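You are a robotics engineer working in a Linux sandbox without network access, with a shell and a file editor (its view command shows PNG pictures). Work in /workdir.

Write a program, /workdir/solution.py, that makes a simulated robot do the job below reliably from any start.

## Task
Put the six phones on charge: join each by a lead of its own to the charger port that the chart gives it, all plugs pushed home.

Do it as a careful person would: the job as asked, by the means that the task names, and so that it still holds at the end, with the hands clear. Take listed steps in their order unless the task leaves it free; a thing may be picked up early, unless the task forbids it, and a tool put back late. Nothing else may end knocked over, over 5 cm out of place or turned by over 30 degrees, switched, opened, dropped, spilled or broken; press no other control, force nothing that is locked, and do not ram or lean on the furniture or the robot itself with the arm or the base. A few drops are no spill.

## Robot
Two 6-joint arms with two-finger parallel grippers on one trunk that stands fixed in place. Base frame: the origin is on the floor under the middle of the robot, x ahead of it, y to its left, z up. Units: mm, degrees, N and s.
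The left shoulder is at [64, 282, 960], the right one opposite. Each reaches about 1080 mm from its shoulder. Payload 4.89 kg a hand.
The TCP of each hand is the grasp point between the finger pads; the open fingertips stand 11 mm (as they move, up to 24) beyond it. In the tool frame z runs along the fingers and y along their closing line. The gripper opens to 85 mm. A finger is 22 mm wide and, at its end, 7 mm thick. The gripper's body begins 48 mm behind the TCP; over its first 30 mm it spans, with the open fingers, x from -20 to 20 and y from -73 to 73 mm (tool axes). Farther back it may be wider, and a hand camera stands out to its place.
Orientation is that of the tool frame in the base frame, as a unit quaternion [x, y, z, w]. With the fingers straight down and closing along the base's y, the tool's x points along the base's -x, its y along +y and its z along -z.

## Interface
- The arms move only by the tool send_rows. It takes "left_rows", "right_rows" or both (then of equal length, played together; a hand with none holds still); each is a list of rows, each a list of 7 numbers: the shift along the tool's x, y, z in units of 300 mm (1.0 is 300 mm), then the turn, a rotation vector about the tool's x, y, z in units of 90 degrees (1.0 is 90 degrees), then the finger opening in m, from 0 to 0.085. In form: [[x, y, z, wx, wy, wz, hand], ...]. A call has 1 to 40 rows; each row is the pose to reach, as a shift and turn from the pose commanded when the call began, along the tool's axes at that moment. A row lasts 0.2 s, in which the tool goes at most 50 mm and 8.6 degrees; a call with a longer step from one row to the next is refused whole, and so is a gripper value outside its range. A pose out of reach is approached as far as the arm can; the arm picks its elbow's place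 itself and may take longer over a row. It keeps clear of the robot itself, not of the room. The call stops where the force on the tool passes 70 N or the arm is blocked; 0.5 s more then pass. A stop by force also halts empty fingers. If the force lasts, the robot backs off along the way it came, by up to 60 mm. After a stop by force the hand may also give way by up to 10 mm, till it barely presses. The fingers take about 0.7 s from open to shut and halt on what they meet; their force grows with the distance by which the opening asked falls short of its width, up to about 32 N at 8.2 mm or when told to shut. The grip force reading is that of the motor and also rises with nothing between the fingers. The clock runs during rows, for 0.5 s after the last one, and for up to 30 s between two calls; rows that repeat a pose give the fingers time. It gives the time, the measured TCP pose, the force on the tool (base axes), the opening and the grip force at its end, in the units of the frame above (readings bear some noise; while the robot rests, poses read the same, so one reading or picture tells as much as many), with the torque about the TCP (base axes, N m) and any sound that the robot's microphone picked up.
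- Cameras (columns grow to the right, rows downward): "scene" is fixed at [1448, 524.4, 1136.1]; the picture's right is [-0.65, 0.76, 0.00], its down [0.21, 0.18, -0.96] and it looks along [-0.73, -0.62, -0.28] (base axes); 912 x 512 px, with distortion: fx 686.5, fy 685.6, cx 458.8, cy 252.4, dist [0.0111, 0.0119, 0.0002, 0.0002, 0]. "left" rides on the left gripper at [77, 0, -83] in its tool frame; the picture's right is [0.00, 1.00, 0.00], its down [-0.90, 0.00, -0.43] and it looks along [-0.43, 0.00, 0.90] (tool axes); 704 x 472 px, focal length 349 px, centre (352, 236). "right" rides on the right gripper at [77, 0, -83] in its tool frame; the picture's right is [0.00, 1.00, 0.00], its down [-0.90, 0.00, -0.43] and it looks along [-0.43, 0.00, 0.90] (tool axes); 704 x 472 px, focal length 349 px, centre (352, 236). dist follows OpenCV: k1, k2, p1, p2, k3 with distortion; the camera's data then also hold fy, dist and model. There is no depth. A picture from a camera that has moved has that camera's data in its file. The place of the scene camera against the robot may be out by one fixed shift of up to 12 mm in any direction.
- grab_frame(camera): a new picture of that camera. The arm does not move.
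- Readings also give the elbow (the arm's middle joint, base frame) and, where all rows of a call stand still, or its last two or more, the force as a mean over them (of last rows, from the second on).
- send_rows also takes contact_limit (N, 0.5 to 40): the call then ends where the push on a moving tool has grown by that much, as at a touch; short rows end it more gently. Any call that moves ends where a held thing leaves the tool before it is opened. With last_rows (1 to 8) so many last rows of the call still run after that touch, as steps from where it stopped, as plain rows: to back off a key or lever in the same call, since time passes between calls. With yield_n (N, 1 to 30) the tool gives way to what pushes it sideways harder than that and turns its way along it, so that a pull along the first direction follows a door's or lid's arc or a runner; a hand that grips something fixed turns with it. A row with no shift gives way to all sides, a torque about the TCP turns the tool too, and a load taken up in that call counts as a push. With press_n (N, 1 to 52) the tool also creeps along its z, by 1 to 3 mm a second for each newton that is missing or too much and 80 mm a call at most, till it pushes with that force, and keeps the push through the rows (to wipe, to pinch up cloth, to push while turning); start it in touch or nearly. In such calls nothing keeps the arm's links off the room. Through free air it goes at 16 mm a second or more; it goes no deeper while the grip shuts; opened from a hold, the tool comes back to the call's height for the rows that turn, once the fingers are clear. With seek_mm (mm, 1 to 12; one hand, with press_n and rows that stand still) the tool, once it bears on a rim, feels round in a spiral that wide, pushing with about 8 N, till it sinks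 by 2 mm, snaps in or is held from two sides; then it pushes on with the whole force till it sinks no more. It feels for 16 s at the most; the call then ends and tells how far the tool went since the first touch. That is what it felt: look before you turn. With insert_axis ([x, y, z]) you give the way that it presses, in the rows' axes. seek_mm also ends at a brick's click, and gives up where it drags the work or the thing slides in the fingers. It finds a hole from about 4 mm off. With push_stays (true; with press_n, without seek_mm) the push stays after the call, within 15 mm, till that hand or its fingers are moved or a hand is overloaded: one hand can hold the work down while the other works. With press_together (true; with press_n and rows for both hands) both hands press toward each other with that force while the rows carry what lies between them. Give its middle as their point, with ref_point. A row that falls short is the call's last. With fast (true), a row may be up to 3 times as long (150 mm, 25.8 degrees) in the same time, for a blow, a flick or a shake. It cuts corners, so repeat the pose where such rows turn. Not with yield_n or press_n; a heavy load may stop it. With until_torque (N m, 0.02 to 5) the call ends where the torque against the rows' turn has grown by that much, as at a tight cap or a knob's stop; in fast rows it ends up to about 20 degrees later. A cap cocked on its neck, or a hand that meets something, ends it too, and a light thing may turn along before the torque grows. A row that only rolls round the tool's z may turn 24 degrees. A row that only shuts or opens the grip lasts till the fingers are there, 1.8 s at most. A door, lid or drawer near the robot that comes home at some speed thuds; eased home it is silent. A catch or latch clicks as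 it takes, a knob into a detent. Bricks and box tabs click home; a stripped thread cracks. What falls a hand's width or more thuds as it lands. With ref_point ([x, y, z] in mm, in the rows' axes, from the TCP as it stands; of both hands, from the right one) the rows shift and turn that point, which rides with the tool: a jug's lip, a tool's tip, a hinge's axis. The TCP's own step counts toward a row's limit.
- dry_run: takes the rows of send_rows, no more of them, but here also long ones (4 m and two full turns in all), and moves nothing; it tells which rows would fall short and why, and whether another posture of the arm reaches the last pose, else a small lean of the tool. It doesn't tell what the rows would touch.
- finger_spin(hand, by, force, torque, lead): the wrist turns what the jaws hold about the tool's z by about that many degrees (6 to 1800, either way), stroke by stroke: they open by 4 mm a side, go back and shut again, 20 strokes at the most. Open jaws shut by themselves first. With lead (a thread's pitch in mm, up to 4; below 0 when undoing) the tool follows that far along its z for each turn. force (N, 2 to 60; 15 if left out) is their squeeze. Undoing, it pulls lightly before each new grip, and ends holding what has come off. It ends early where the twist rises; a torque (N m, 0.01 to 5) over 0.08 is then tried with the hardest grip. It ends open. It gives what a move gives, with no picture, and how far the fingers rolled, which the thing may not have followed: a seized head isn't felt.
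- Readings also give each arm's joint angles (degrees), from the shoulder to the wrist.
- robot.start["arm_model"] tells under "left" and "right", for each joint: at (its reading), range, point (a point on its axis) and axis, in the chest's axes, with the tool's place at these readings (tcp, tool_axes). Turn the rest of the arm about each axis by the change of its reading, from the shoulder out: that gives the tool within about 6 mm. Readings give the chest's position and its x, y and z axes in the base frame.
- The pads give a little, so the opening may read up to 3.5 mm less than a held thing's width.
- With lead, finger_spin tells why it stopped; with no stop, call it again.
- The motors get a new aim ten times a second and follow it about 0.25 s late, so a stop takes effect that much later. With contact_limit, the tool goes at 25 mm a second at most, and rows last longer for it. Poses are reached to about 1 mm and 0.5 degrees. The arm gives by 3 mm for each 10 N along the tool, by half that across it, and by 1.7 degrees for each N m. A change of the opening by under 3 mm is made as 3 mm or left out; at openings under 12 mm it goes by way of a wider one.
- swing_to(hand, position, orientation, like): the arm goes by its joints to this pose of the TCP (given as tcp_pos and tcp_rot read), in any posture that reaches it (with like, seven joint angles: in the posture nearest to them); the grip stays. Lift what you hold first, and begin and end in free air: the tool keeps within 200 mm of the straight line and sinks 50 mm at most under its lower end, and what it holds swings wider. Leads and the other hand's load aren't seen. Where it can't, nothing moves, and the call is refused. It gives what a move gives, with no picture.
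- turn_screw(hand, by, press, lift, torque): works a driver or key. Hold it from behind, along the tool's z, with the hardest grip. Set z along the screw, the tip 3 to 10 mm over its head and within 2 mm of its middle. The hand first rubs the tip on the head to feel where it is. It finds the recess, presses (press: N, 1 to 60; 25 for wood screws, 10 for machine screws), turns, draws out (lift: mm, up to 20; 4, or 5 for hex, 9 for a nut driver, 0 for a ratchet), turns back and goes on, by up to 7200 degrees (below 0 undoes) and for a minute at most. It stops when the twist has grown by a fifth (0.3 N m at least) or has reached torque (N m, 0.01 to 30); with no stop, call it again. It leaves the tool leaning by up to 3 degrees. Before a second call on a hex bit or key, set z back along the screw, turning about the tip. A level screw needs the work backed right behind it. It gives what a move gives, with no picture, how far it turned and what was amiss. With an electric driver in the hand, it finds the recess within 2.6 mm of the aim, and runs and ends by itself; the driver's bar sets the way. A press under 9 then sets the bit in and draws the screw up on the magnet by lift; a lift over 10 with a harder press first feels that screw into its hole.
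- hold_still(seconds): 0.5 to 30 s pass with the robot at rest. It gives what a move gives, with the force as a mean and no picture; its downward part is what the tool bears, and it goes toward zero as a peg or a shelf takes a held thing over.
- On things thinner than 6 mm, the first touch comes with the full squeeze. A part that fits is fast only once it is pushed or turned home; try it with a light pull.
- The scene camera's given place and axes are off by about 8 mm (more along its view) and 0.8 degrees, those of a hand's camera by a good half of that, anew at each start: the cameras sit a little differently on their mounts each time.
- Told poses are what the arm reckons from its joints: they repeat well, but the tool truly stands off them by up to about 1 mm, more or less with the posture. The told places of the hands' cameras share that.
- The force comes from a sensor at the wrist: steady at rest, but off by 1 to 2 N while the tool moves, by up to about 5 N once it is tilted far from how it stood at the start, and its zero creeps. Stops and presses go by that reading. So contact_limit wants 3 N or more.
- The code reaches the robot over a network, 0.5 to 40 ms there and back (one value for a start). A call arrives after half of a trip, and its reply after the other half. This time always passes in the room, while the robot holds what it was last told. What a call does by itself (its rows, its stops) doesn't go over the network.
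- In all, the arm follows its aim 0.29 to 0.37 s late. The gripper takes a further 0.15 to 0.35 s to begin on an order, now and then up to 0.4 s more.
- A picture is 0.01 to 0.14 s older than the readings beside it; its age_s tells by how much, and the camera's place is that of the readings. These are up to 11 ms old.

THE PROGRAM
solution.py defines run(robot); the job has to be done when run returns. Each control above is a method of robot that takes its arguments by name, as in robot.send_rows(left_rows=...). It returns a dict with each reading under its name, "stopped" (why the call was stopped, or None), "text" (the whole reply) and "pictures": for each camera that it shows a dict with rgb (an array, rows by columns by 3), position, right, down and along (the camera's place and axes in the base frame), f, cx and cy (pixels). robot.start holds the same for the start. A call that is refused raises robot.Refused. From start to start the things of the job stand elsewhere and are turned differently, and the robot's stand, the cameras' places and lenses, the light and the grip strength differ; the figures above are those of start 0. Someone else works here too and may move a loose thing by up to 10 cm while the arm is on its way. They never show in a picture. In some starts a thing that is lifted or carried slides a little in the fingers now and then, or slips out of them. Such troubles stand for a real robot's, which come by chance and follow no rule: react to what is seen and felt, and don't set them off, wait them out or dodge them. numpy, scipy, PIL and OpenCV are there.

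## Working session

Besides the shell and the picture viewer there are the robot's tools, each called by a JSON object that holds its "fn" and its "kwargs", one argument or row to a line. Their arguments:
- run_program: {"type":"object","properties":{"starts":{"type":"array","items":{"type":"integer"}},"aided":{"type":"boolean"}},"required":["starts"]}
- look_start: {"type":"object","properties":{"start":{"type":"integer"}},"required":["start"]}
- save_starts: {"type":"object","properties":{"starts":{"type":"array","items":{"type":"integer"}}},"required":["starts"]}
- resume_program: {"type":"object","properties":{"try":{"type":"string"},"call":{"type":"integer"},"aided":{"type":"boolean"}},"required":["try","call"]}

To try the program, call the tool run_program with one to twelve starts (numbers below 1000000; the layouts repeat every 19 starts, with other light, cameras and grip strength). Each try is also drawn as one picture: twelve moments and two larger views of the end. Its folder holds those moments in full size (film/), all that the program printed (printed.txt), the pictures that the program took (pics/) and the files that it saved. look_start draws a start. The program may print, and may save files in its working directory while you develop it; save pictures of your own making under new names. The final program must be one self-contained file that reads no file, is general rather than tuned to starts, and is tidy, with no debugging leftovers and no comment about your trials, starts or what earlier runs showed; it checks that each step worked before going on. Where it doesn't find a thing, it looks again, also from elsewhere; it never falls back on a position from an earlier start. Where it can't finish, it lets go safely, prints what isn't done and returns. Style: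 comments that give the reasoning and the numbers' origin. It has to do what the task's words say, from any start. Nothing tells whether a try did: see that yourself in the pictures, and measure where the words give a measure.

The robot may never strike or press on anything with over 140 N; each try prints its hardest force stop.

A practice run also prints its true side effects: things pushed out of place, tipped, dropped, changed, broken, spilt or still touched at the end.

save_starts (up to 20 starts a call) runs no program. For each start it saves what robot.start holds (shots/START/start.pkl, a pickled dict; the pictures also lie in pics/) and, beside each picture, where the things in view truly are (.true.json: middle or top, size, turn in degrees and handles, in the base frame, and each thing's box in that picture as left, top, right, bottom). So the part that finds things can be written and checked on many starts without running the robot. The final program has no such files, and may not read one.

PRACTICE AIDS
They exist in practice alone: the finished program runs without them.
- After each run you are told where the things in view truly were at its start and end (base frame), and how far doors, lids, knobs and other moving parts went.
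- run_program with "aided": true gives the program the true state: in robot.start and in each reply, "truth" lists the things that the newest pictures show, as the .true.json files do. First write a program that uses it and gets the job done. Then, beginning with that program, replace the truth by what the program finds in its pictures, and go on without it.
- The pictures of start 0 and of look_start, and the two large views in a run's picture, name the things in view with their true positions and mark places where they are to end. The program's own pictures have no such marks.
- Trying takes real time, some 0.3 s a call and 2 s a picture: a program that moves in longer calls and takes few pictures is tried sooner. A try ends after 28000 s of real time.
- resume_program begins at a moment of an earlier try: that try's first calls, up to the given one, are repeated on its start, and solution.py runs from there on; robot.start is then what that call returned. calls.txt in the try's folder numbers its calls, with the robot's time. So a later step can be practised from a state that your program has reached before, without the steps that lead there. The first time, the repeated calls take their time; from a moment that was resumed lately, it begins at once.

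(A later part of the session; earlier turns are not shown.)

```bash
cd /workdir; cat src/60_skills.py
```

```text
# --------------------------------------------------------------------------- handling a plug

CARRY_HEIGHT = 92.0  # of the fingertips: over the phones and the cables that hang from them
UPRIGHT_REACH = 927.0  # from the shoulder, of an upright hand at the table, by the arm model
GIVE = 0.42  # mm that arm and pads give for each N along a plug
PLAIN = 900  # the oddness of a grasp turned by 30 degrees; beyond it, sliding first is safer
EASY = 350  # the oddness that a plug is to be left with after a slide
LANDINGS = range(-44, 36, 4)  # how far behind a grasp the open fingers may come down
FOLLOWS = 0.92  # the share of a fingertip's way that a plug pressed under it goes along
# Where a hole is felt for, across and up, in steps of 1.6 mm: its funnel takes a plug from 1.1 mm
# off, so these leave no gap.  The second is well beside it, and shows how deep a miss goes.
POKES = ((0, 0), (-3, 0), (1, 0), (-1, 0), (0, 1), (0, -1), (1, 1), (-1, 1), (1, -1), (-1, -1))

# The gripper as boxes: half width, half depth less half the opening, and the span along the tool.
HULL = np.array([(11, 6, 5, 24.8), (11, 9, -13, 5), (14, 30, -48, -13), (20, 55, -78, -48),
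                 (40, 35, -150, -78), (55, 45, -300, -150)])
FINGER_FRONT = np.array([-FINGER_WIDTH / 2, 0, FINGER_LENGTH])  # between the tips' front corners


class End:
    """One end of a lead, followed from picture to picture and into its hole."""

    def __init__(self, plug, eye):
        self.plug, self.eye = plug, eye  # as last seen, and from where
        self.kind, self.white = plug.kind, plug.white
        self.twin = None
        self.hole = self.goal = None  # the hole that it sits in, and the one that it is meant for
        self.hint = None  # a doubtful sighting, with its eye, that the next close look is to try
        self.searched = []  # where it was sought in vain since it was last in the fingers
        self.shifts = 0  # how often it has been slid
        self.fumbles = 0  # grasps that failed where it is now
        self.setbacks = 0  # failures since it was last in the fingers or set free
        self.failures = 0  # those since it last went into a hole
        self.askew = False  # whether it looked askew in its hole
        self.doubts = 0  # how often it was put in afresh for that


class Hold:
    """An end in the fingers.  `front` is the middle of its body's front face in the tool's axes;
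    the plug is level when the hand has this pitch and roll, unless the hold is only `rough`."""

    def __init__(self, end, front, pitch, roll=0.0, rough=False):
        self.end, self.kind = end, end.kind
        self.front, self.pitch, self.roll, self.rough = front, pitch, roll, rough
        self.source = end.hole  # the hole that it was taken from, if any
        self.deep = bool(roll)  # whether the fingertips stand out well beyond the plug


class Grasp:
    """A way to take a plug by its flanks: with this turn, pitch and roll against the plug."""

    def __init__(self, plug, turn, pitch, roll, table, pitches):
        self.pitch, self.roll = pitch, roll
        self.turn = turn  #D
        kind, skew, heading = plug.kind, np.radians(abs(turn)), plug.heading + turn
        # Only a plug that lay flat, taken nearly square with a pitch that suits its hole, can go
        # straight there.  Any other is levelled first, and has to stand out of the fingers for it.
        flat = not plug.tilt and plug.middle[2] <= table + 5
        self.rough = not (flat and pitch in pitches and roll <= 2)
        depth = kind.height / 2 - (1.2 if self.rough else 0.4)
        # 4 mm of room on either side of the plug, whose body and tip are 30 mm long.
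        self.opening = kind.width * np.cos(skew) + 30 * np.sin(skew) + 8
        self.axes = hand_frame(heading, pitch + plug.tilt, roll)
        # The fingers stay 3 mm short of the plug's front, and more where they will lean over it.
        lead = 3 + 18 * np.tan(np.radians(np.clip(pitch, 0, 15))) - kind.length / 2
        depth -= FINGER_WIDTH * np.sin(np.radians(max(-pitch, 0)))
        corner = plug.middle + hand_frame(heading, plug.tilt) @ [lead, 0, depth]
        lowest = min((self.axes @ [x * FINGER_WIDTH, y * (self.opening / 2 + FINGER_THICK), 0])[2]
                     for x in (0, 1) for y in (-1, 1))
        # Rolled, the lower finger is set right on the table, as it rises while the grip shuts.
        corner[2] = max(corner[2], table + 0.4 - 0.12 * roll - lowest)
        self.pos = corner - self.axes @ FINGER_FRONT
        self.over = self.pos + (kind.height + 1.5) * UP  # here the shut fingers just clear the plug
        # When rolled, the upper finger must still meet 3.4 mm of the flank, whose edges are round.
        raised = ((self.opening - 8 + kind.width) / 2 + FINGER_THICK) * np.sin(np.radians(roll))
        self.bites = raised < kind.height - 3.4


def plug_axis(pitch):
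    """The way from a held plug's tip to its cable, in the tool's axes."""
    return hand_frame(0, pitch).T @ direction(0)


def touches(pos, axes, opening, end):
    """Whether the gripper at this pose would touch that end.

    A sideways push of only 3 N levers a plug out of its seat, so one in a hole is given twice the
    1.5 mm of room that errors of sight ask for.
    """
    points, girths = end.plug.spine()
    x, y, z = ((points - pos) @ axes).T[..., None]
    width, depth, back, front = HULL.T
    room = 3.0 if end.hole else 1.5
    girths = girths[:, None] + room
    return ((abs(x) < width + 1 + room) & (abs(y) < depth + opening / 2 + girths)
            & (z > back) & (z < front + girths)).any()


def overlap(plug, other):
    """Whether two plugs overlap as seen from above."""
    (points, girths), (other_points, other_girths) = plug.spine(), other.spine()
    apart = np.linalg.norm(points[:, None, :2] - other_points[:, :2], axis=2)
    return (apart < girths[:, None] + other_girths).any()


class Handler(Surveyor):
    """The things that the hand can do with one plug."""

    def __init__(self, robot):
        super().__init__(robot)
        self.ends = []
        self.hold = None
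        self.bias = 0.0  # by how much the holes were felt to lie across from their seen places
        self.dice = np.random.default_rng(0)

    def whim(self, end):
        """A random cost that grows with an end's failures, so that no try repeats the last one."""
        return min(end.failures, 4) * self.dice.random()

    def across(self, point):
        """How far along the charger a point lies."""
        return self.station.local(point)[0]

    def overreach(self, plug):
        """By how much a plug lies beyond the reach of an upright hand."""
        return np.linalg.norm((plug.middle - self.hand.shoulder)[:2]) - UPRIGHT_REACH

    def reaches(self, pos, axes):
        """Whether the arm gets to this pose.  Leaning far, it would bring the housing of its
        wrist, which stands out by 70 mm, down on the phones."""
        forearm = self.hand.forearm(pos, axes)
        return (forearm is not None and self.chart.clears(*forearm)
                and not self.station.holds(forearm[1], 70))

    def fits(self, pos, axes, opening, ends=()):
        """Whether the arm reaches this pose, clear of the chart, the furniture and these ends."""
        if not self.reaches(pos, axes):
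            return False
        hull = pos + np.array([[x * width, y * (depth + opening / 2), z]
                               for width, depth, back, front in HULL for x in (-1, 1)
                               for y in (-1, 0, 1) for z in np.linspace(back, front, 4)]) @ axes.T
        return not (self.station.holds(hull, 0.5).any()
                    or any(touches(pos, axes, opening, end) for end in ends))

    def seated(self):
        return [end for end in self.ends if end.hole]

    def loose(self):
        return [end for end in self.ends if not end.hole]

    def rise(self, **options):
        """Lift the hand to the carrying height, back along its fingers as far as they lean away
        from the robot; tell whether it got there."""
        hand, across = self.hand, self.station.across
        lift = self.station.table + CARRY_HEIGHT + FINGER_LENGTH - hand.pos[2]
        lean = max(hand.axes[:, 2] @ across, 0) / max(-hand.axes[2, 2], 0.6)
        legs = (leg(hand.pos + min(lift, 10) * UP, step=5),
                leg(hand.pos + lift * (UP - lean * across), step=30))
        return lift <= 0 or hand.travel(*legs, **options)

    def above(self, pos, axes):
        """The leg to the carrying height over a pose."""
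        over = np.append(pos[:2], self.station.table + CARRY_HEIGHT + FINGER_LENGTH)
        return leg(over, self.hand.leaned(over, axes), step=35, dwell=1)

    def look_at(self, end):
        """Measure a loose plug from 200 mm, from above and from 125 mm to its side, with the open
        fingers over all cables.  Return both pictures."""
        station, (rough, eye) = self.station, end.hint or (end.plug, end.eye)
        # The hand turns along with a plug that is over 30 degrees off square, to keep it in view.
        off_square = wrapped(2 * (rough.heading - station.heading)) / 2
        heading = station.heading + np.clip(off_square - np.clip(off_square, -30, 30), -30, 60)
        tops = []
        for aside in (125, 0):
            # It leans as far as the reach asks for, and then stands back to keep its height.
            aim = rough.middle + aside * direction(heading + 90)
            for roll in range(0, 50, 4):
                axes = hand_frame(heading, 0, roll)
                pos = aim - (112 + 1.5 * roll) * axes[:, 2]
                if self.hand.forearm(pos, axes):
                    break
            tops.append(Tabletop(self.look_from(pos, heading, 0, roll), station))
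        plug, best = locate(rough, eye, tops[1], tops[0]), tops[1]
        log('close', plug)  #D
        # A poor fit may come from cables in the air above it, which the overlay leaves out.
        if plug.score < 0.62:
            overlay = Overlay(tops)
            sink = rough.middle[2] - station.table - end.kind.height / 2
            lying = overlay.plug_near(rough.moved(-sink * UP), [end.kind])
            log('  lying', lying)  #D
            if lying.score > plug.score + 0.04:
                plug, best = lying, overlay
        for t in self.truth:  #D
            if 'plug' in t['name'] and np.linalg.norm(t['centre'] - plug.middle) < 15: log('   truth', t['name'], t['centre'] - plug.at((plug.kind.length - plug.kind.tip_length) / 2), (t['yaw'] - 90) % 360, 'tilt', 90 - t['tilt'])  #D
        end.hint = None
        other = best.plug_near(plug, [WIDE if plug.kind is SMALL else SMALL])
        log('  other %.2f' % other.score) if other.score > plug.score - 0.1 else 0  #D
        if plug.score < max(0.48, other.score - 0.07):
            end.searched.append(rough.middle)
            raise Trouble('the %s plug is not where it was seen' % end.kind.name)
        plug.measured = best is tops[1] and plug.score > 0.6
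        end.plug, end.eye = plug, tops[1].eye
        return tops

    def plan_grasp(self, plug, pitches, others, limit, shove=False):
        """The plainest grasp that the arm can make among these other ends, or None.

        `pitches` are those that suit its hole, and `limit` is the greatest oddness allowed.  The
        pads square a plug that lies up to 20 degrees off their line.  Pitched backward, they only
        catch its rear corners.  Rolled far, or rolled and turned, the upper one may ride up on the
        plug and tip it over.  With `shove` the fingers may push a loose plug out of their way.
        """
        def oddness(choice):
            turn, pitch, roll = choice
            return (np.square(choice) @ [1, 0.5, 4] + 3 * abs(turn) * roll + 100 * (roll > 6)
                    + 200 * (pitch not in pitches) + PLAIN * (pitch < -5 or roll > 8))

        if any(other.hole and overlap(plug, other.plug) for other in others):
            return None
        choices = itertools.product(range(-20, 21, 5), range(-20, 31, 5), range(0, 13, 2))
        for choice in sorted(choices, key=oddness):
            if oddness(choice) > limit:
                break
            grasp = Grasp(plug, *choice, self.station.table, pitches)
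            if grasp.bites and any(self.lands(grasp, back * direction(plug.heading), others)
                                   for back in (LANDINGS if shove else [0])):
                return grasp
        return None

    def lands(self, grasp, offset, others):
        """Whether the open fingers can come down so far from a grasp, clear of the other ends,
        and slide from there to the grasp without meeting one that sits in a hole."""
        seated = [other for other in others if other.hole]
        return (self.fits(grasp.pos + offset, grasp.axes, grasp.opening, others)
                and all(self.fits(grasp.pos + share * offset, grasp.axes, grasp.opening, seated)
                        for share in ((0, 0.5) if offset.any() else ())))

    def way_in(self, end, over, axes, tops, grasp=None):
        """Where the fingers had best come down: by how much beside a plug, and how much behind it,
        and about how many cables they will meet even so.

        From the side, the shut fingers push away a cable that hangs along and above the plug.  From
        behind or before it, the open fingers of a `grasp` push away one that lies across it.  But
        they must not land on a cable, nor sweep a low one over the plug, which would take it along.
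        A place is taken to be filled if all the pictures show the same colour there.
        """
        station, plug = self.station, end.plug
        sideways, backward = direction(plug.heading - 90), direction(plug.heading)
        across, along = np.meshgrid(np.arange(-40, 41), np.arange(-58, 49))
        heights = np.arange(-plug.kind.height, 80, 2)
        tips = over + axes @ [0, 0, FINGER_LENGTH]
        places = np.array([grid(tips + height * UP, sideways, backward, across[0], along[:, 0])
                           for height in heights])
        filled = np.min([top.read(top.without(other.plug for other in self.loose()),
                                  top.as_seen(np.concatenate(places))) for top in tops], 0)
        filled = filled.max(2).reshape(places.shape[:3])
        # Cables sink toward the table on their way from the phones, so the rest is likely a mirage.
        beside, ahead, height = np.moveaxis(station.local(places), -1, 0)
        filled *= np.where(height < np.maximum(SOCKET_HEIGHT - 0.4 * ahead, 18), 1, 0.3)
        high, low = filled[heights > -2].max(0), filled[heights < 10].max(0)
        level = filled[abs(heights - 4) < 6].max(0)
        # Close to the phones their cables do not show against the charger; yet caught on its edge
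        # there, a cable would lever its plug out.  Each runs somewhere in a band 16 mm wide.
        for other in self.seated():
            high += 0.3 * ((other.kind is SMALL) & (ahead[0] < 45)
                           & (abs(beside[0] - self.across(other.hole.place)) < 8))
< truncated lines 269-460 >
...N.  At over 10 mm a second the fingertip would skid.
        pressed = (hand.pos[2] - first[2] - 1.2) * UP
        log('  pressed', pressed[2])  #D
        hand.travel(leg(first + pressed, dwell=1),
                    *(leg(pos + pressed, axes, step=1.8) for pos, axes in others),
                    leg(dwell=1), leg(others[-1][0] + pressed + 5 * UP), contact_limit=9)
        end.plug = plug.moved(shift - sink, turn)
        self.rise(contact_limit=5)

    def pitches_for(self, hole):
        """With which pitches of the hand a plug from the table can be put into this hole."""
        station, good = self.station, []
        for pitch in (0, 5, 10, 15):
            # This is where `Grasp` leaves a plug's front in the tool's axes.
            seat = hole.place - hand_frame(station.heading, pitch) @ [-14 - 0.3 * pitch, 0, 21]
            if all(self.reaches(seat + ahead * station.ahead, hand_frame(station.heading, pitch, 1))
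                   for ahead in (0, hole.kind.tip_length + 5)):
                good.append(pitch)
        return good

    def press(self, force, way, stretch):
        """Push that way with this force during the leg; return whether a plug snapped in."""
        hand, snaps = self.hand, self.hand.snaps
        hand.travel(stretch, press_n=force, insert_axis=[float(x) for x in hand.aim_axes.T @ way])
        # The commanded pose now lies deeper than the hand, by what the arm gives.
        hand.aim = hand.pos - GIVE * (hand.force @ way) * way
        return hand.snaps > snaps

    def level(self, hole):
        """Press the held plug on the charger's top, with the hand pitched as this hole needs it.

        The plug turns between the pads until it lies flat, and the hand's height then tells how
        deep it sits in them.
        """
        hand, station, hold, kind = self.hand, self.station, self.hold, self.hold.kind
        cables = [self.across(end.hole.place) for end in self.seated() if end.kind is SMALL]
        choices = itertools.product(self.pitches_for(hole), range(-135, 136, 5))

        def room(across):
            """How far this spot is from the cables that cross the charger, which may bend aside."""
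            return min((abs(across - cable) for cable in cables), default=np.inf)

        def detour(choice):
            """Best is a small turn of the plug, near its hole and well clear of cables."""
            pitch, across = choice
            return (8 * abs(pitch - hold.pitch / 2) + abs(across - self.across(hole.place))
                    + 4 * max(38 - room(across), 0))

        for pitch, across in sorted(choices, key=detour):
            axes = hand_frame(station.heading, pitch)
            # It turns about the middle of what the pads cover of it.
            pivot = kind.length / 2 + 5 * (hold.pitch < 0)
            front = hold.front + pivot * (plug_axis(hold.pitch) - plug_axis(pitch))
            # At the charger's front edge, the tip stays 8 mm clear of the shelf.
            flat = station.at(across, -kind.length - 2, CHARGER_TOP + kind.height / 2)
            pos = flat - axes @ front
            if room(across) > 27 and self.reaches(pos + 25 * UP, axes) and self.reaches(pos, axes):
                break
        else:
            return
        # Until it has turned, one end of the plug hangs lower.
        hover = pos + (16 + 0.4 * abs(pitch - hold.pitch)) * UP
        hand.move(self.above(pos, axes), leg(hover, axes, step=20, dwell=1))
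        self.peek('before level')  #D
        # Against the full grip, 10 N turn it only half way; 30 N leave it within a degree.
        self.press(30, -UP, leg(dwell=12))
        deeper = flat[2] - (hand.pos + hand.axes @ front)[2]
        log('level', across, hold.pitch, pitch, '%.1f' % deeper)  #D
        hold.front, hold.pitch, hold.rough = front + hand.axes.T @ (deeper * UP), pitch, False
        hand.travel(leg(pos + 8 * UP, step=5), self.above(pos, axes))
        self.check_hold()

    def depth_in(self, hole):
        """How far the held plug's tip has got beyond the hole's rim."""
        return self.hold.kind.tip_length - (self.held_front() - hole.place) @ self.station.ahead

    def rock(self, hole):
        """Push a plug that has found the opening, and rock it; return whether it snapped in.

        The snap takes some 16 N, and a plug that is more than 3 degrees askew jams half way.  One
        from the table mostly has its nose too low, one from a socket too high.
        """
        hand, station, front = self.hand, self.station, self.hold.front
        pos, axes, nose = hand.pos, hand.axes, 1 if self.hold.deep else -1
        for pitch, roll in ((0, 0), (4, 0), (0, 4), (0, -4), (8, 0), (-4, 0), (-8, 0), (0, 0)):
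            turn = Rotation.from_rotvec(nose * pitch * axes[:, 1] + roll * station.ahead,
                                        degrees=True)
            to, to_axes = hole.place + turn.apply(pos - hole.place), turn.as_matrix() @ axes
            if self.reaches(to, to_axes):
                # The push is kept up while the hand turns about the hole.
                slack = hand.aim + hand.aim_axes @ front - (to + to_axes @ front)
                to = to + (slack @ station.ahead) * station.ahead
                snapped = self.press(22, -station.ahead, leg(to, to_axes, step=1.5, dwell=4))
                log('  rock', pitch, roll, 'depth %.1f' % self.depth_in(hole), snapped)  #D
                if snapped:
                    return True
        return False

    def grip_farther_back(self, hole):
        """If the fingers have got deeper than a plug goes, they have slid along it and bear on the
        hole's rim.  Then they take it 6 mm farther back, while its tip is held by the hole."""
        hand = self.hand
        if self.depth_in(hole) < self.hold.kind.tip_length + 1.5:
            return False
        log('  farther back')  #D
        hand.travel(leg(hand.pos, step=4, dwell=1))
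        hand.grip(hand.gap + 4)
        hand.travel(leg(hand.pos + 6 * self.station.ahead, step=3, dwell=1))
        hand.grip(0)
        self.check_hold()
        return True

    def sidesteps(self, hole, end):
        """How far across from a hole the hand may come down with or for this end, the best first.

        Coming straight down, it cannot drive a cable before it.  But it passes beside one that
        hangs from a phone above, and then nudges it away: on the outside of that cable's bend, or
        if it is the end's own cable, on the inside, as it would get a twist otherwise.
        """
        for other in self.seated():
            apart = self.across(other.hole.place) - self.across(hole.place)
            if abs(apart) < 24 and other.hole.place[2] > hole.place[2] + 10:
                outside = self.across(other.hole.place) - self.across(other.twin.plug.middle)
                side = np.copysign(28, -outside if other is end.twin else outside)
                return [apart + side, apart - side, 0]
        return [0, 20, -20]

    def try_hole(self, hole, attempt):
        """Feel for the hole with the held plug and push it home; return whether it snapped in."""
        hand, station, hold = self.hand, self.station, self.hold
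        axes = hand_frame(station.heading, hold.pitch, hold.roll)
        seat = hole.place - axes @ hold.front
        before = seat + self.bias * station.across + (hold.kind.tip_length + 4) * station.ahead
        entries = [before + offset * station.across + 3 * station.ahead
                   for offset in self.sidesteps(hole, hold.end)]
        entry = sorted(entries, key=lambda place: not self.fits(
            place, axes, hole.kind.width + 4, self.seated()))[attempt]
        log('insert', hole.name, seat, self.bias, entry - before)  #D
        hand.move(self.above(entry, axes), leg(entry + 20 * UP, hand.leaned(entry, axes), step=20))
        clear = hand.travel(leg(entry, step=5, dwell=1), leg(before, axes, step=5, dwell=1),
                            contact_limit=6)
        self.check_hold()
        self.peek()  #D

        def drawn_back():
            out = hand.pos + max((before - hand.pos) @ station.ahead, 0) * station.ahead
            return leg(out, step=6, dwell=1)

        def poke(offset):
            """After a miss, push lightly: the rim could shift the plug in the fingers."""
            if depths:
                hand.travel(drawn_back())
                self.check_hold()
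                aside = 1.6 * (offset[0] * station.across + offset[1] * UP)
                hand.move(leg(before + aside, axes, dwell=1))
            snapped = self.press(13 if depths else 22, -station.ahead, leg(dwell=9))
            depths[offset] = self.depth_in(hole)
            log('  try', *offset, 'depth %.1f' % depths[offset], snapped)  #D
            return snapped

        depths, snapped = {}, False
        for offset in POKES if clear else ():
            snapped, deepest = poke(offset), max(depths, key=depths.get)
            # A poke that goes 1.2 mm deeper than another has found the opening, and jammed in it.
            if not snapped and depths[deepest] > min(depths.values()) + 1.2:
                snapped = ((deepest != offset and poke(deepest)) or self.rock(hole)
                           or self.grip_farther_back(hole) and self.rock(hole))
                break
            # One that ends 5 mm short has met something else.
            if snapped or depths[offset] < -5:
                break
        if snapped:
            self.bias += 0.5 * np.clip((hand.pos - seat) @ station.across - self.bias, -2, 2)
            hand.travel(leg(hand.pos, step=4, dwell=1))
            log('SEATED', hole.name, offset, 'off', hand.pos - seat, 'F', hand.force)  #D
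        else:
            self.peek('failed')  #D
            hand.travel(drawn_back(), leg(entry, axes, step=8))
            self.rise()
            if min(depths.values(), default=0) > 4:
                raise Trouble('the %s plug has slid back between the fingers' % hold.kind.name)
        return snapped

    def insert(self, hole):
        """Put the held plug into the hole, push it home and let it go."""
        hold = self.hold
        for attempt in range(3):
            if (attempt or hold.rough) and not hold.deep:
                self.level(hole)
            if self.try_hole(hole, attempt):
                front = hole.place + self.bias * self.station.across
                hole.end, hold.end.hole, hold.end.failures = hold.end, hole, 0
                hold.end.plug = Plug(hold.kind, front, self.station.heading, hold.end.white, 1.0)
                return self.let_go()
        hole.doubtful = hole.kind is SMALL
        raise Trouble('the plug does not go into %s' % hole.name)

    def unseat(self, end):
        """Note that an end has left its hole.  Its cable would lay it before the charger."""
        front = self.station.at(self.across(end.hole.place), 55, end.kind.height / 2)
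        end.plug = end.plug.moved(front - end.plug.front)
        end.hole.end = end.hole = None
        end.fumbles = 0

    def grip_seated(self, end):
        """Close the fingers on a plug that sits in a hole.

        A plug picked off the table lies square to the fingers, so the hand must be upright to put
        it in, and upright it does not reach the farthest holes.  A plug meant for one of those is
        taken with the hand leaning outward.  At 28 degrees the pads bear on two opposite edges of
        the body, straight across its diagonal, and so do not twist it.
        """
        hand, station, kind, front = self.hand, self.station, end.kind, end.plug.front
        pitches = self.pitches_for(end.hole) if self.pitches_for(end.goal) else []
        if pitches:
            pitch, roll = pitches[0], 0
            grasp = Grasp(end.plug, 0, pitch, roll, station.table, pitches)
            pos = grasp.pos
            asides = [offset * station.across for offset in self.sidesteps(end.hole, end)]
            asides = [aside for aside in asides
                      if self.reaches(grasp.over + aside + 35 * UP, grasp.axes) or not aside.any()]
            # A grasp that fails is followed by one from another side.
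            aside = asides[end.fumbles % len(asides)]
            end.fumbles += 1
            self.come_over(end, grasp.over + UP, grasp.axes, aside)
            hand.grip(grasp.opening)
        else:
            pitch, roll = 0, 28
            axes = hand_frame(station.heading, pitch, roll)
            # 8.5 mm behind the body's front, the lower finger clears the shelf.
            pos = front - axes @ [-19.5, 0, 14]
            hand.move(leg(pos - 40 * axes[:, 2], axes, kind.width + 12, dwell=3))
        if not hand.travel(leg(pos, step=4, dwell=2), contact_limit=5):
            raise Trouble('the way to the plug in %s is barred' % end.hole.name)
        hand.grip(0)
        if hand.gap < kind.height - 2:
            self.unseat(end)
            raise Trouble('a %s plug has left its hole' % kind.name)
        if abs(hand.gap - kind.width) > 3.5:
            raise Trouble('the plug in %s is not square between the fingers' % end.hole.name)
        self.hold = Hold(end, hand.axes.T @ (front - hand.pos) * [1, 0, 1], pitch, roll)

    def draw_out(self, end):
        """Take a plug out of its hole; return whether it sat fast, as a pop tells."""
        hand, pops = self.hand, len(self.hand.pops)
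        self.grip_seated(end)
        self.unseat(end)
        hand.move(leg(hand.pos + 22 * self.station.ahead, step=3, dwell=1))
        self.hold.rough = len(hand.pops) == pops
        del hand.pops[pops:pops + 1]
        self.check_hold()
        self.rise(contact_limit=6)
        return not self.hold.rough

    def hang_out(self, spot):
        """Lift the held plug until its whole lead hangs free, and lower the other end on this spot.

        That draws the other plug out of any tangle and undoes any twist, so that it comes to lie
        flat and on top.  It hangs 400 mm under the hand, and lands 55 mm ahead of it and 10 aside.
        """
        hand, station, hold = self.hand, self.station, self.hold
        axes = hand_frame(station.heading, hold.pitch, hold.roll)
        high = spot - 10 * station.across - 55 * station.ahead + 450 * UP
        lift = leg(high, hand.leaned(high, axes), step=10, dwell=6)
        # The force reading wanders while the hand moves, so one stop may be a false one.
        free = any(hand.travel(lift, contact_limit=4) for _ in range(2))
        log('hang', spot, hand.pos, free)  #D
        self.check_hold()
        twin = hold.end.twin
        if free:
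            # The bend of its cable swings it round, away from the side that it is on in the lead.
            turn = station.heading + (70 if twin.kind is WIDE else -50) - twin.plug.heading
            twin.plug = twin.plug.moved(spot - twin.plug.middle, turn)
        low, low_axes = self.above(hand.pos, axes)[:2]
        hand.move(leg(low, low_axes, step=14, dwell=2))
```

```bash
cd /workdir; sed -n 265,465p src/60_skills.py
```

```text
        # there, a cable would lever its plug out.  Each runs somewhere in a band 16 mm wide.
        for other in self.seated():
            high += 0.3 * ((other.kind is SMALL) & (ahead[0] < 45)
                           & (abs(beside[0] - self.across(other.hole.place)) < 8))

        def crossed(layer, footprint):
            """About 1 if a cable runs through the footprint."""
            return min(layer[footprint].sum() / (20 * CABLE_WIDTH), 1.2)

        def risk(choice):
            """In cables met; a detour counts for a fraction of one."""
            aside, back = choice
            row = abs(along - back) < FINGER_WIDTH / 2 + 2
            landing, swept = abs(across - aside) < 9, abs(across - aside / 2) < abs(aside) / 2 + 9
            total = (crossed(high, row & landing) + 0.7 * crossed(level, row & swept)
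                     + abs(aside) / 150 + abs(back) / 100 + 0.2 * (back < 0) + 0.2 * self.whim(end))
            if grasp:
                under_fingers = abs(abs(across) - grasp.opening / 2 - FINGER_THICK / 2) < 4
                total += crossed(low, row & under_fingers)
            return total

        def possible(aside, back):
            others = [other for other in self.ends if other is not end]
            return (self.fits(over + aside * sideways + back * backward, axes, 0, self.seated())
                    and (not grasp or self.lands(grasp, back * backward, others)))

        choices = sorted(itertools.product(range(-30, 31, 6), LANDINGS if grasp else [0]), key=risk)
        aside, back = next((choice for choice in choices if possible(*choice)), (0, 0))
        log('  way', aside, back, '%.2f of %.2f' % (risk((aside, back)), risk((0, 0))))  #D
        return aside * sideways, back * backward, risk((aside, back))

    def hemmed(self, plug, tops):
        """Whether a cable runs along a plug's flank.  The fingers would pinch it too, and fling its
        lead about.  One that is high above the plug shows there in only one of the pictures."""
        slanted, top = tops
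        foot = np.append(plug.front[:2], self.station.table + CABLE_WIDTH / 2)
        outward = plug.kind.width / 2 + np.arange(2, 5.1, 0.5)
        others = top.without([plug]).sum(2)
        for turn in (-90, 90):
            flank = grid(foot, direction(plug.heading + turn), direction(plug.heading), outward,
                         np.arange(2, plug.kind.length + 1))
            both = np.minimum(top.read(others, top.as_seen(flank)),
                              slanted.read(slanted.cover, slanted.as_seen(flank)))
            if both.max(1).mean() > 0.65:
                return True
        return False

    def come_over(self, end, over, axes, aside):
        """Bring the shut fingers down by so much `aside` of a plug, and then to just above it."""
        hand, entry = self.hand, over + aside
        high = entry - 85 * axes[:, 2] / -axes[2, 2]
        hand.move(leg(high, hand.leaned(high, axes), 0, dwell=2),
                  leg(entry - 35 * axes[:, 2], axes, step=30))
        # The force reading wanders while the hand moves, so one stop may be a false one.
        if not hand.travel(leg(entry, step=5, dwell=1), leg(over, step=5, dwell=1),
                           contact_limit=5):
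            hand.travel(leg(np.append(hand.pos[:2], over[2]), step=3), leg(over, step=3, dwell=1),
                        contact_limit=5)
        if np.linalg.norm(hand.pos - over) > 4:
            raise Trouble('the way to the %s plug is barred' % end.kind.name)

    def take(self, end, grasp, aside, back):
        """Pick up a loose plug, with the fingers coming down so far `aside` and `back` from it."""
        hand, kind, plug = self.hand, end.kind, end.plug
        log('take', plug, grasp.turn, grasp.pitch, grasp.roll)  #D
        self.come_over(end, grasp.over + back, grasp.axes, aside)
        hand.grip(grasp.opening)
        # On their way along the plug the fingertips keep 1.5 mm off the table, or they would jam.
        down = grasp.pos + back + 1.5 * back.any() * UP
        if not hand.travel(leg(down, step=2), contact_limit=4):
            # They stand on something; if that is a cable, they can pass over it and still bite.
            if hand.pos[2] - grasp.pos[2] > CABLE_WIDTH + 1:
                raise Trouble('something lies beside the %s plug' % kind.name)
            hand.travel(leg(hand.pos + (0.4 + back.any() - 0.1 * grasp.roll) * UP))
        if back.any():
            along = leg(np.append(grasp.pos[:2], hand.aim[2]), step=4, dwell=1)
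            if not hand.travel(along, contact_limit=5):
                raise Trouble('a cable holds the fingers off the %s plug' % kind.name)
            hand.travel(leg(hand.aim - 1.5 * UP))
        hand.grip(0)
        # On the plug alone, the gap is within 2 mm of its width; a cable adds 3.6 mm.
        if hand.gap > kind.width + 2.2 and hand.pos[2] < grasp.pos[2] + 2:
            # A cable is caught along with the plug: take the plug above it.
            hand.grip(grasp.opening)
            hand.travel(leg(np.append(grasp.pos[:2], grasp.pos[2] + CABLE_WIDTH - grasp.rough)))
            hand.grip(0)
        if not -1.5 < hand.gap - kind.width < 2.2:
            if not plug.measured:
                end.searched.append(plug.middle)
            raise Trouble('the fingers closed to %.1f mm on the %s plug' % (hand.gap, kind.name))
        # The pads turn the plug about its middle until it lies square between them.
        middle = hand.axes.T @ (plug.middle - hand.pos) * [1, 0, 1]
        front = middle - kind.length / 2 * plug_axis(grasp.pitch)
        log('hold', front, hand.gap)  #D
        self.hold = Hold(end, front, grasp.pitch, rough=grasp.rough or not plug.measured)
        end.fumbles, end.setbacks, end.searched = 0, 0, []
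        if back @ plug.axis > 0:
            # The cable that was pushed forward lies on the tip, which is drawn out from under it.
            hand.travel(leg(hand.pos + back + 5 * plug.axis + 2 * UP, step=5), contact_limit=6)
        # A stop at the very start comes from a cable under a fingertip, not from one over the plug.
        low = hand.pos[2] + 8
        if not (self.rise(contact_limit=6) or hand.pos[2] < low and self.rise(contact_limit=6)):
            raise Trouble('the %s plug is caught under something, or has slipped' % kind.name)
        self.check_hold()

    def check_hold(self):
        """The grip's width tells whether the plug is still there, and has not rolled in it."""
        kind, gap = self.hold.kind, self.hand.gap
        if self.hold.roll:
            # The pads give by 0.2 mm; another 0.4 mm are lost when the plug rolls by 14 degrees.
            sound = -0.6 < gap - np.hypot(kind.width, kind.height) < 2
        else:
            sound = abs(gap - kind.width) < 2
        if not sound:
            raise Trouble('the fingers are %.1f mm apart with the %s plug' % (gap, kind.name))

    def held_front(self):
        """Where the front face of the held plug is."""
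        return self.hand.pos + self.hand.axes @ self.hold.front

    def put_down(self, laid):
        """Lay the held plug on the table like this one."""
        hand, hold = self.hand, self.hold
        log('put down', laid)  #D
        axes = hand_frame(laid.heading, hold.pitch, hold.roll)
        pos = laid.front - axes @ hold.front
        self.rise()
        hand.turn_toward(axes)
        near = pos + 20 * UP
        hand.travel(self.above(pos, axes), leg(near, hand.leaned(near, axes), step=25, dwell=1))
        hand.travel(leg(pos - UP, step=3), contact_limit=4)
        hold.end.plug = laid
        self.let_go()

    def let_go(self):
        """Open the fingers by no more than frees the plug, as others may sit close by, and rise."""
        if not self.hand.opening:
            self.hand.grip(self.hand.gap + 9)
        self.hold = None
        self.rise()

    def slide(self, end, shift, turn, tops, nearer=0):
        """Press a fingertip on a plug and draw it along over the table by this shift and turn.

        This needs no room beside the plug, and the hand may lean as far as the reach asks for.
        A plug at the very limit of that is first drawn a short way, and pressed so much `nearer`.
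        """
        hand, plug, kind, way = self.hand, end.plug, end.kind, shift / FOLLOWS
        # The finger begins on the plug's trailing side, as it creeps forward over it.
        sideways = direction(plug.heading - 90)
        early = np.clip((shift - way) @ sideways / 2, 2 - kind.width / 2, kind.width / 2 - 2)
        early += np.copysign(nearer, shift @ sideways)
        sink = (plug.middle[2] - self.station.table - kind.height / 2) * UP

        def stroke(back, skew, roll):
            """Poses along the way, with the hand growing as upright as the reach allows."""
            spot = plug.at(kind.length / 2 + back) + early * sideways + kind.height / 2 * UP

            def pose(share, last_roll):
                axes = hand_frame(plug.heading + skew + share * turn, 0,
                                  roll + share * (last_roll - roll))
                edge = [0, -np.sign(roll) * FINGER_THICK, FINGER_LENGTH]
                return spot + share * way - axes @ edge, axes

            last_roll = next((less for less in np.sign(roll) * np.arange(6, abs(roll), 3)
                              if self.reaches(*pose(1, less - 2 * np.sign(roll)))), roll)
            return (pose(share, last_roll) for share in np.linspace(0, 1, 5))

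        def oddness(choice):
            """Best is an upright fingertip on the plug's middle, with its long edge along it."""
            back, skew, roll = choice
            return (3 * abs(back) + abs(wrapped(2 * skew)) / 8 + abs(roll) + 8 * self.whim(end)
                    + abs(wrapped(plug.heading + skew - self.station.heading)) / 10)

        def possible(choice):
            return all(self.fits(pos - sink, axes, 0, self.seated())
                       for pos, axes in stroke(*choice))

        # Near the robot, a hand that leans far would fold the arm up against itself.
        lean = 48 if self.overreach(plug) > -60 else 24
        if nearer:
            choices = itertools.product((0, -7), range(-180, 180, 5), range(36, lean + 1))
        else:
            choices = itertools.product((0, 8, 16), range(-180, 180, 15), range(-lean, lean + 1, 3))
        choice = next(filter(possible, sorted(choices, key=oddness)), None)
        if not choice and nearer < kind.width / 2 - 3:
            short = shift * min(22 / np.linalg.norm(shift), 1)
            return self.slide(end, short, 0, tops, nearer + 1.5)
        if not choice:
            raise Trouble('the %s plug at %s is out of reach' % (kind.name, plug.middle.round()))
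        log('slide', plug, shift[:2], '%.0f' % turn, 'near', nearer, 'hand', *choice)  #D
        (first, axes), *others = stroke(*choice)
        over = first + (2 + 0.25 * abs(plug.tilt)) * UP
        self.come_over(end, over, axes, self.way_in(end, over, axes, tops)[0])
        hand.travel(leg(first - sink - 6 * UP, step=2), contact_limit=4)
        # 1.2 mm beyond the touch make some 4 N.  At over 10 mm a second the fingertip would skid.
        pressed = (hand.pos[2] - first[2] - 1.2) * UP
        log('  pressed', pressed[2])  #D
        hand.travel(leg(first + pressed, dwell=1),
                    *(leg(pos + pressed, axes, step=1.8) for pos, axes in others),
                    leg(dwell=1), leg(others[-1][0] + pressed + 5 * UP), contact_limit=9)
```

```bash
cd /workdir; sed -n 290,402p src/40_plugs.py; cat tmp/t25.py; cat src/10_base.py
```

```text
        vars(self).update(vars(tops[0]))
        seen = np.array([top.seen for top in tops])
        self.eye, self.seen = self.origin + 1e6 * UP, seen.any(0)
        self.cover = np.where(seen == self.seen, [top.cover for top in tops], 1).min(0)
        # The colour is that which most of the pictures show there.
        colours = sum(top.colours * top.seen[..., None] for top in tops) + np.float32(1e-6)
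        self.colours = colours * (self.cover / colours.sum(2))[..., None]
        self.on_table = np.max([top.on_table for top in tops], 0)


def in_space(rough, top, slanted):
    """A plug's true height and tilt, from its fits to a picture from above and one from aside.

    To each eye, the plug's axis lies in one plane with its fit; the two planes cross in it.
    """
    plug, other = (tabletop.plug_near(rough, [rough.kind]) for tabletop in (top, slanted))
    eye, other_eye = top.eye, slanted.eye
    normal = np.cross(plug.front - eye, plug.axis)
    other_normal = np.cross(other.front - other_eye, other.axis)
    axis = np.cross(normal, other_normal)
    axis *= np.sign(axis @ plug.axis) / np.linalg.norm(axis)
    sight = plug.front - eye
    front = eye + sight * ((other_eye - eye) @ other_normal) / (sight @ other_normal)
    score = (plug.score + other.score) / 2
    tilt = np.clip(np.degrees(np.arcsin(axis[2])), -50, 50)
    return Plug(plug.kind, front, heading_of(axis), rough.white, score, tilt)


def locate(rough, eye, top, slanted):
    """Measure a plug that was seen from `eye` in two close pictures.

    It may hang on a cable, and so be anywhere along that line of sight; low is likelier.
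    """
    table, found = top.station.table, []
    for height in range(4, 60, 9):
        along = (eye - rough.middle) * (table + height - rough.middle[2]) / (eye - rough.middle)[2]
        found.append(in_space(rough.moved(along), top, slanted))
        if found[-1].score > 0.62 and abs(found[-1].middle[2] - table - height) < 7:
            break
    likeliest = max(found, key=lambda plug: plug.score - abs(plug.middle[2] - table) / 500)
    plug = in_space(likeliest, top, slanted)
    # On a plug that lies flat, this reads 2 degrees of tilt too little and 1.5 mm of height too
    # much, and scatters by as much again.  Within that, a plug is taken to lie flat on the table.
    tilt = plug.tilt + 2 if abs(plug.tilt + 2) > 4 else 0.0
    resting = plug.kind.height / 2 + plug.kind.length / 2 * np.sin(np.radians(abs(tilt)))
    free = plug.middle[2] - table - resting
    return plug.moved(-(free if free < 5 else 1.5) * UP, 0, tilt)


def as_seated(plug, views):
    """How a plug that is to sit in a hole really stands, scored by the sharpness of its flanks.

    Averaged along the plug, the flanks of body and sleeve are sharpest at the true turn, whatever
    lies behind them.  A tilt shows as a turn to those views that see the plug from aside.
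    """
    kind = plug.kind
    columns, shifts = np.arange(-14, 14.1, 0.25), np.arange(-2.5, 2.6, 0.25)
    parts = ((kind.width, kind.height, np.arange(2, kind.length - 1)),
             (SLEEVE_WIDTH - 0.5, 0, kind.length + np.arange(2, SLEEVE_LENGTH - 1)))
    maps = [np.ascontiguousarray(tints(view.rgb)[..., :2]) for view in views]
    trials = []
    for turn, tilt in itertools.product(range(-12, 13), range(-12, 13, 3)):
        trial = Plug(kind, plug.front, plug.heading + turn, plug.white, 0.0, tilt)
        across = direction(trial.heading - 90)
        for view, tint in zip(views, maps):
            sight, sharpness = trial.middle - view.pos, 0
            for width, height, rows in parts:
                flank = width / 2 + 0.4 * height * abs(sight @ across / sight[2])
                places = grid(trial.front, across, trial.axis, columns, rows)
                profile = view.sample(places, tint).mean(0)
                edges = np.linalg.norm(profile[6:] - profile[:-6], axis=1)
                left, right = (np.interp(shifts + side * flank, columns[3:-3], edges)
                               for side in (-1, 1))
                sharpness += np.sqrt(left * right) / len(parts)
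            trial.score += sharpness.max() / len(views)
        trials.append(trial)
    # Where the views cannot tell, the plug is taken to be level.
    return max(trials, key=lambda trial: trial.score * (1 - abs(trial.tilt) / 300))


def stands_out(plug, views, station):
    """How far a plug in a hole stands out, give or take a constant for its kind.

    The camera's place is only good to 1 mm, so the ends of the body are measured against an edge
    right beside it: the top one of the charger's face, or the lower one of the phone's end.
    """
    kind, shifts = plug.kind, np.arange(-4, 6, 0.1)
    flank, foot = kind.width / 2, (1 - kind.height / 2) * UP
    columns = np.arange(-22, 22.1, 0.5)
    edge = np.append(plug.front[:2], station.table + (43.5 if kind is WIDE else 66.0))

    def steps(view, image, origin, inner, outer, span):
        """By how much the image changes over this span, in most of the columns between the two
        distances from the axis, so that a cable across them does not count."""
        chosen = columns[(abs(columns) >= inner) & (abs(columns) <= outer)]
        behind, before = (
            view.sample(grid(origin, station.across, station.ahead, chosen, shifts + side), image)
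            for side in (-span / 2, span / 2))
        return np.median(before - behind, 1)

    def peak(strength):
        near = abs(shifts - shifts[strength.argmax()]) < 1.5
        return np.average(shifts, weights=near * (strength - 0.8 * strength.max()).clip(1e-9))

    body = beside = 0
    for view in views:
        rgb = view.rgb.astype(np.float32)
        # White is brighter than its background in every colour, and black is darker.
        own = np.log(rgb.min(2) + 10) if plug.white else -np.log(rgb.max(2) + 10)
        body += (steps(view, own, plug.front + kind.height / 2 * UP, 0, flank - 2, 1)
                 - steps(view, own, plug.at(kind.length) + foot, 3.5, flank - 2, 1))
        beside += np.linalg.norm(steps(view, np.sqrt(rgb), edge, flank + 4, 22, SPAN), axis=1)
    return peak(body) - peak(beside)
exec(open('/workdir/tmp/t19.py').read().split("if __name__=='__main__':\n    rows")[0])
res=pickle.load(open('/workdir/tmp/edges.pkl','rb'))
B=np.array([x['bright'] for x in res]).reshape(-1,6); W=(B>(B.max(1,keepdims=True)+B.min(1,keepdims=True))/2.3).reshape(-1,12)
from multiprocessing import Pool
cv2.setNumThreads(1)
def one(i): return [stands_out(Plug(kind,place,st.heading,W[i,k],1.0),vs[:3],st) for k,(st,kind,place,vs,t) in enumerate(items(D[i]))]
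for SPAN in eval(sys.argv[1]):
    with Pool(4) as p: A0=np.array(p.map(one,range(len(D))))
    A=A0-np.repeat(np.median(A0.reshape(-1,6),1),6).reshape(-1,12)
    for kind,sl in (('small',np.s_[:,:6]),('wide',np.s_[:,6:])):
        for w in (0,1):
            a=A[sl][W[sl]==w]; print(SPAN,kind,'bw'[w],'rel',np.sort(a)[[0,3,13,66,-13,-6,-5,-4,-3,-2,-1]]*10,'abs',np.percentile(A0[sl][W[sl]==w],[3,50,97])*10)
if len(sys.argv)>2:
  for i in range(len(A)): print(res[12*i]['run'][4:].ljust(10),' '.join('%4.1f%s%s'%(A[i,k],'bw'[int(W[i,k])],'*' if A[i,k]>.65 else ' ' if not res[12*i+k]['t'] else '_.:!#'[int(res[12*i+k]['t'][0])]) for k in range(12)))
"""Put six phones on charge: each by a lead of its own, to the port that the chart names.

The right hand does the work, and its camera all the looking:

1. It looks at the station from several sides, works out from those pictures how the camera really
   sits on its mount, measures the ports and the phones' sockets, and reads the chart.
2. It takes the leads one by one, and finds their plugs afresh before every grasp.  A plug that is
   out of reach or hemmed in is first slid into the open with a fingertip.
3. It feels each plug into its hole and pushes until the snap is heard.  The grip's width tells of
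   a slip, and a pop of a plug that has come out again; either is put right.
4. It looks at all the seated plugs from close by, and puts in afresh any that stands askew.

Units are mm, degrees and N, and places are in the base frame.
"""
import contextlib
import functools
import itertools

import cv2
import numpy as np
from scipy.optimize import least_squares, linear_sum_assignment
from scipy.spatial.transform import Rotation
import sys, time, pickle, traceback  #D
np.set_printoptions(suppress=True, precision=1, linewidth=200)  #D
LOG = [None]  #D
def log(*a): print(*a, file=LOG[0])  #D

UP = np.array([0.0, 0.0, 1.0])

# The fingers, felt against the table: with a nearly shut grip their tips stand 24.8 mm beyond the
# TCP and are 22 mm wide and 5.8 mm thick.
FINGER_LENGTH, FINGER_WIDTH, FINGER_THICK = 24.8, 22.0, 5.8


class Trouble(Exception):
    """A step did not work; the message says what was seen or felt."""


# In a picture that shows nothing to measure, the fits fail with one of the other two.
FAILURES = (Trouble, ValueError, cv2.error)


def direction(heading):
    """The level unit vector at this angle from the base's x."""
    return np.array([np.cos(np.radians(heading)), np.sin(np.radians(heading)), 0.0])


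def heading_of(vector):
    """The angle from the base's x at which this vector points, as seen from above."""
    return np.degrees(np.arctan2(vector[1], vector[0]))


def wrapped(angle):
    """The same angle between -180 and 180 degrees."""
    return (angle + 180.0) % 360.0 - 180.0


def hand_frame(heading, pitch=0.0, roll=0.0):
    """Tool axes with the fingers down and the camera's side of the hand toward `heading`.

    Pitch tilts the fingers toward the heading, roll tilts them to the right of it.  At the
    working heading of about 90 degrees, a positive roll thus points them away from the robot.
    """
    ahead = direction(heading)
    upright = np.column_stack([ahead, np.cross(ahead, UP), -UP])
    return upright @ Rotation.from_euler('XY', [-roll, pitch], degrees=True).as_matrix()


class Hand:
    """One arm, moved through poses given in the base frame."""

    def __init__(self, robot, side):
        self.robot, self.side = robot, side
        self.read(robot.start)
        self.aim, self.aim_axes = self.pos, self.axes
        self.opening = min(self.gap, 85.0)
        chest = np.array(robot.start['chest position'])
        self.shoulder = chest + np.array(robot.start['arm_model'][side]['point'][0])
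        self.snaps = 0  # how many plugs were heard to go home
        self.pops = []  # where the hand was when plugs were heard to come out
        self.pressed = False  # whether the last call ended under load

    def read(self, reply):
        """Keep this arm's readings."""
        self.pos = np.array(reply[self.side + '_tcp_pos'], float)
        self.axes = Rotation.from_quat(reply[self.side + '_tcp_rot']).as_matrix()
        self.force = np.array(reply[self.side + '_force'], float)
        self.gap = float(reply[self.side + '_finger_gap'])

    def bearing(self, wrist):
        """The heading of the right arm's plane, which passes 133.8 mm beside the wrist."""
        outward = wrist - self.shoulder
        return heading_of(outward) - np.degrees(np.arcsin(133.8 / np.hypot(*outward[:2])))

    def forearm(self, pos, axes):
        """Both ends of the right forearm at this pose of the tool, or None if it is out of reach.

        From the arm model: the wrist's last axis lies 242 mm behind the TCP, and a 100 mm link
        leads on to the forearm.  Upper arm and forearm are 425 and 392 mm long; 7 mm are kept in
        hand, as a straight arm cannot push.  The last joint cannot bring the hand's heading
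        within 5 degrees of the arm's bearing, and another 5 are kept in hand.
        """
        bearing = self.bearing(pos - 242.0 * axes[:, 2])
        wrist, outward = pos - 242.0 * axes[:, 2] - self.shoulder, direction(bearing)
        link = np.array([-axes[2, 2], axes[:, 2] @ outward])
        out, up = np.array([wrist @ outward, wrist[2]]) - 100.0 * link / np.linalg.norm(link)
        span = np.hypot(out, up)
        twist = (heading_of(axes[:, 0]) - bearing) % 360
        if span > 810.0 or not 10 < twist < 350:
            return None
        rise = np.arctan2(up, out) + np.arccos((425 ** 2 + span ** 2 - 392 ** 2) / (850 * span))
        return (self.shoulder + 425 * (np.cos(rise) * outward + np.sin(rise) * UP),
                self.shoulder + out * outward + up * UP)

    def leaned(self, pos, axes):
        """These axes, leaning away from the robot by as much as it takes to reach `pos`."""
        leans = Rotation.from_euler('y', -np.arange(0, 51, 2)[:, None], degrees=True).as_matrix()
        return next((choice for choice in leans @ axes if self.forearm(pos, choice)), axes)

    def send(self, rows, **options):
        """Play rows of (place, axes, opening); tell whether they ran to their end."""
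        table = []
        for pos, axes, opening in rows:
            shift = self.aim_axes.T @ (pos - self.aim) / 300.0
            turn = Rotation.from_matrix(self.aim_axes.T @ axes).as_rotvec(degrees=True) / 90.0
            table.append([*map(float, shift), *map(float, turn), float(opening) / 1000.0])
        try:
            reply = self.robot.send_rows(**{self.side + '_rows': table}, **options)
        except self.robot.Refused as refusal:
            raise Trouble('a move was refused: %s' % refusal)
        self.read(reply)
        heard = ' '.join(line for line in reply['text'].splitlines() if line.startswith('heard'))
        self.snaps += heard.count('snap')
        self.pops += [self.pos] * heard.count('pop')
        self.aim, self.aim_axes, self.opening = rows[-1]
        log('   ', self.side[0], len(rows), 'aim', self.aim, 'at', self.pos, 'F', self.force, 'gap', self.gap, 't', reply['clock'], (reply['stopped'] or '')[:70], [l for l in reply['text'].splitlines() if l.startswith('heard')] or '')  #D
        # Rows count from the commanded pose.  After a stop or a press that is only known from the
        # readings; otherwise it is nudged toward them, which evens out their 0.3 mm of scatter.
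        lost, self.pressed = self.pressed, bool(reply['stopped']) or 'press_n' in options
        share = 1.0 if lost or self.pressed or np.linalg.norm(self.pos - self.aim) > 1 else 0.3
        error = Rotation.from_matrix(self.aim_axes.T @ self.axes).as_rotvec()
        self.aim = self.aim + share * (self.pos - self.aim)
        self.aim_axes = self.aim_axes @ Rotation.from_rotvec(share * error).as_matrix()
        return not reply['stopped']

    def travel(self, *legs, **options):
        """Go through the legs, each made by `leg`; tell whether no stop cut that short.

        A call takes 40 rows, each of at most 50 mm and 8.6 degrees.
        """
        rows, pos, axes, opening = [], self.aim, self.aim_axes, self.opening
        for to, to_axes, to_opening, step, dwell in legs:
            to = pos if to is None else np.asarray(to, float)
            opening = opening if to_opening is None else to_opening
            turn = Rotation.from_matrix(axes.T @ (axes if to_axes is None else to_axes)).as_rotvec()
            count = int(max(1, np.ceil(np.linalg.norm(to - pos) / step),
                            np.ceil(np.degrees(np.linalg.norm(turn)) / min(8.0, 2 * step))))
            for share in np.arange(1, count + 1) / count:
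                rows.append((pos + share * (to - pos),
                             axes @ Rotation.from_rotvec(share * turn).as_matrix(), opening))
            rows += [rows[-1]] * dwell
            pos, axes = rows[-1][:2]
        return all(self.send(rows[first:first + 40], **options)
                   for first in range(0, len(rows), 40))

    def move(self, *legs, turning=False):
        """Like travel, through free air, where the last pose must be reached."""
        goal = [pos for pos, *_ in legs if pos is not None]
        if legs[0][1] is not None and not turning:
            self.turn_toward(legs[0][1])
        if not self.travel(*legs) or (goal and np.linalg.norm(self.pos - goal[-1]) > 4):
            raise Trouble('the %s hand was held up at %s' % (self.side, self.pos.round()))

    def turn_toward(self, axes):
        """Turn half way on the spot, if the short way to these axes may pass the wrist's limit."""
        bearing = self.bearing(self.pos)
        now, then = ((heading_of(frame[:, 0]) - bearing) % 360 for frame in (self.axes, axes))
        if abs(then - now) > 150:
            half_way = self.leaned(self.pos, hand_frame(bearing + (now + then) / 2))
            self.move(leg(self.pos, half_way), turning=True)

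    def grip(self, opening):
        """Set the opening on the spot; such a row lasts until the fingers are there."""
        self.travel(leg(opening=opening))


def leg(pos=None, axes=None, opening=None, step=45.0, dwell=0):
    """A straight stretch: `step` mm (or twice as many degrees) a row, then `dwell` rows at rest,
    since the arm lags its aim by about two rows and would cut the corner.  What is not given stays
    as it is."""
    return pos, axes, opening, step, dwell
```

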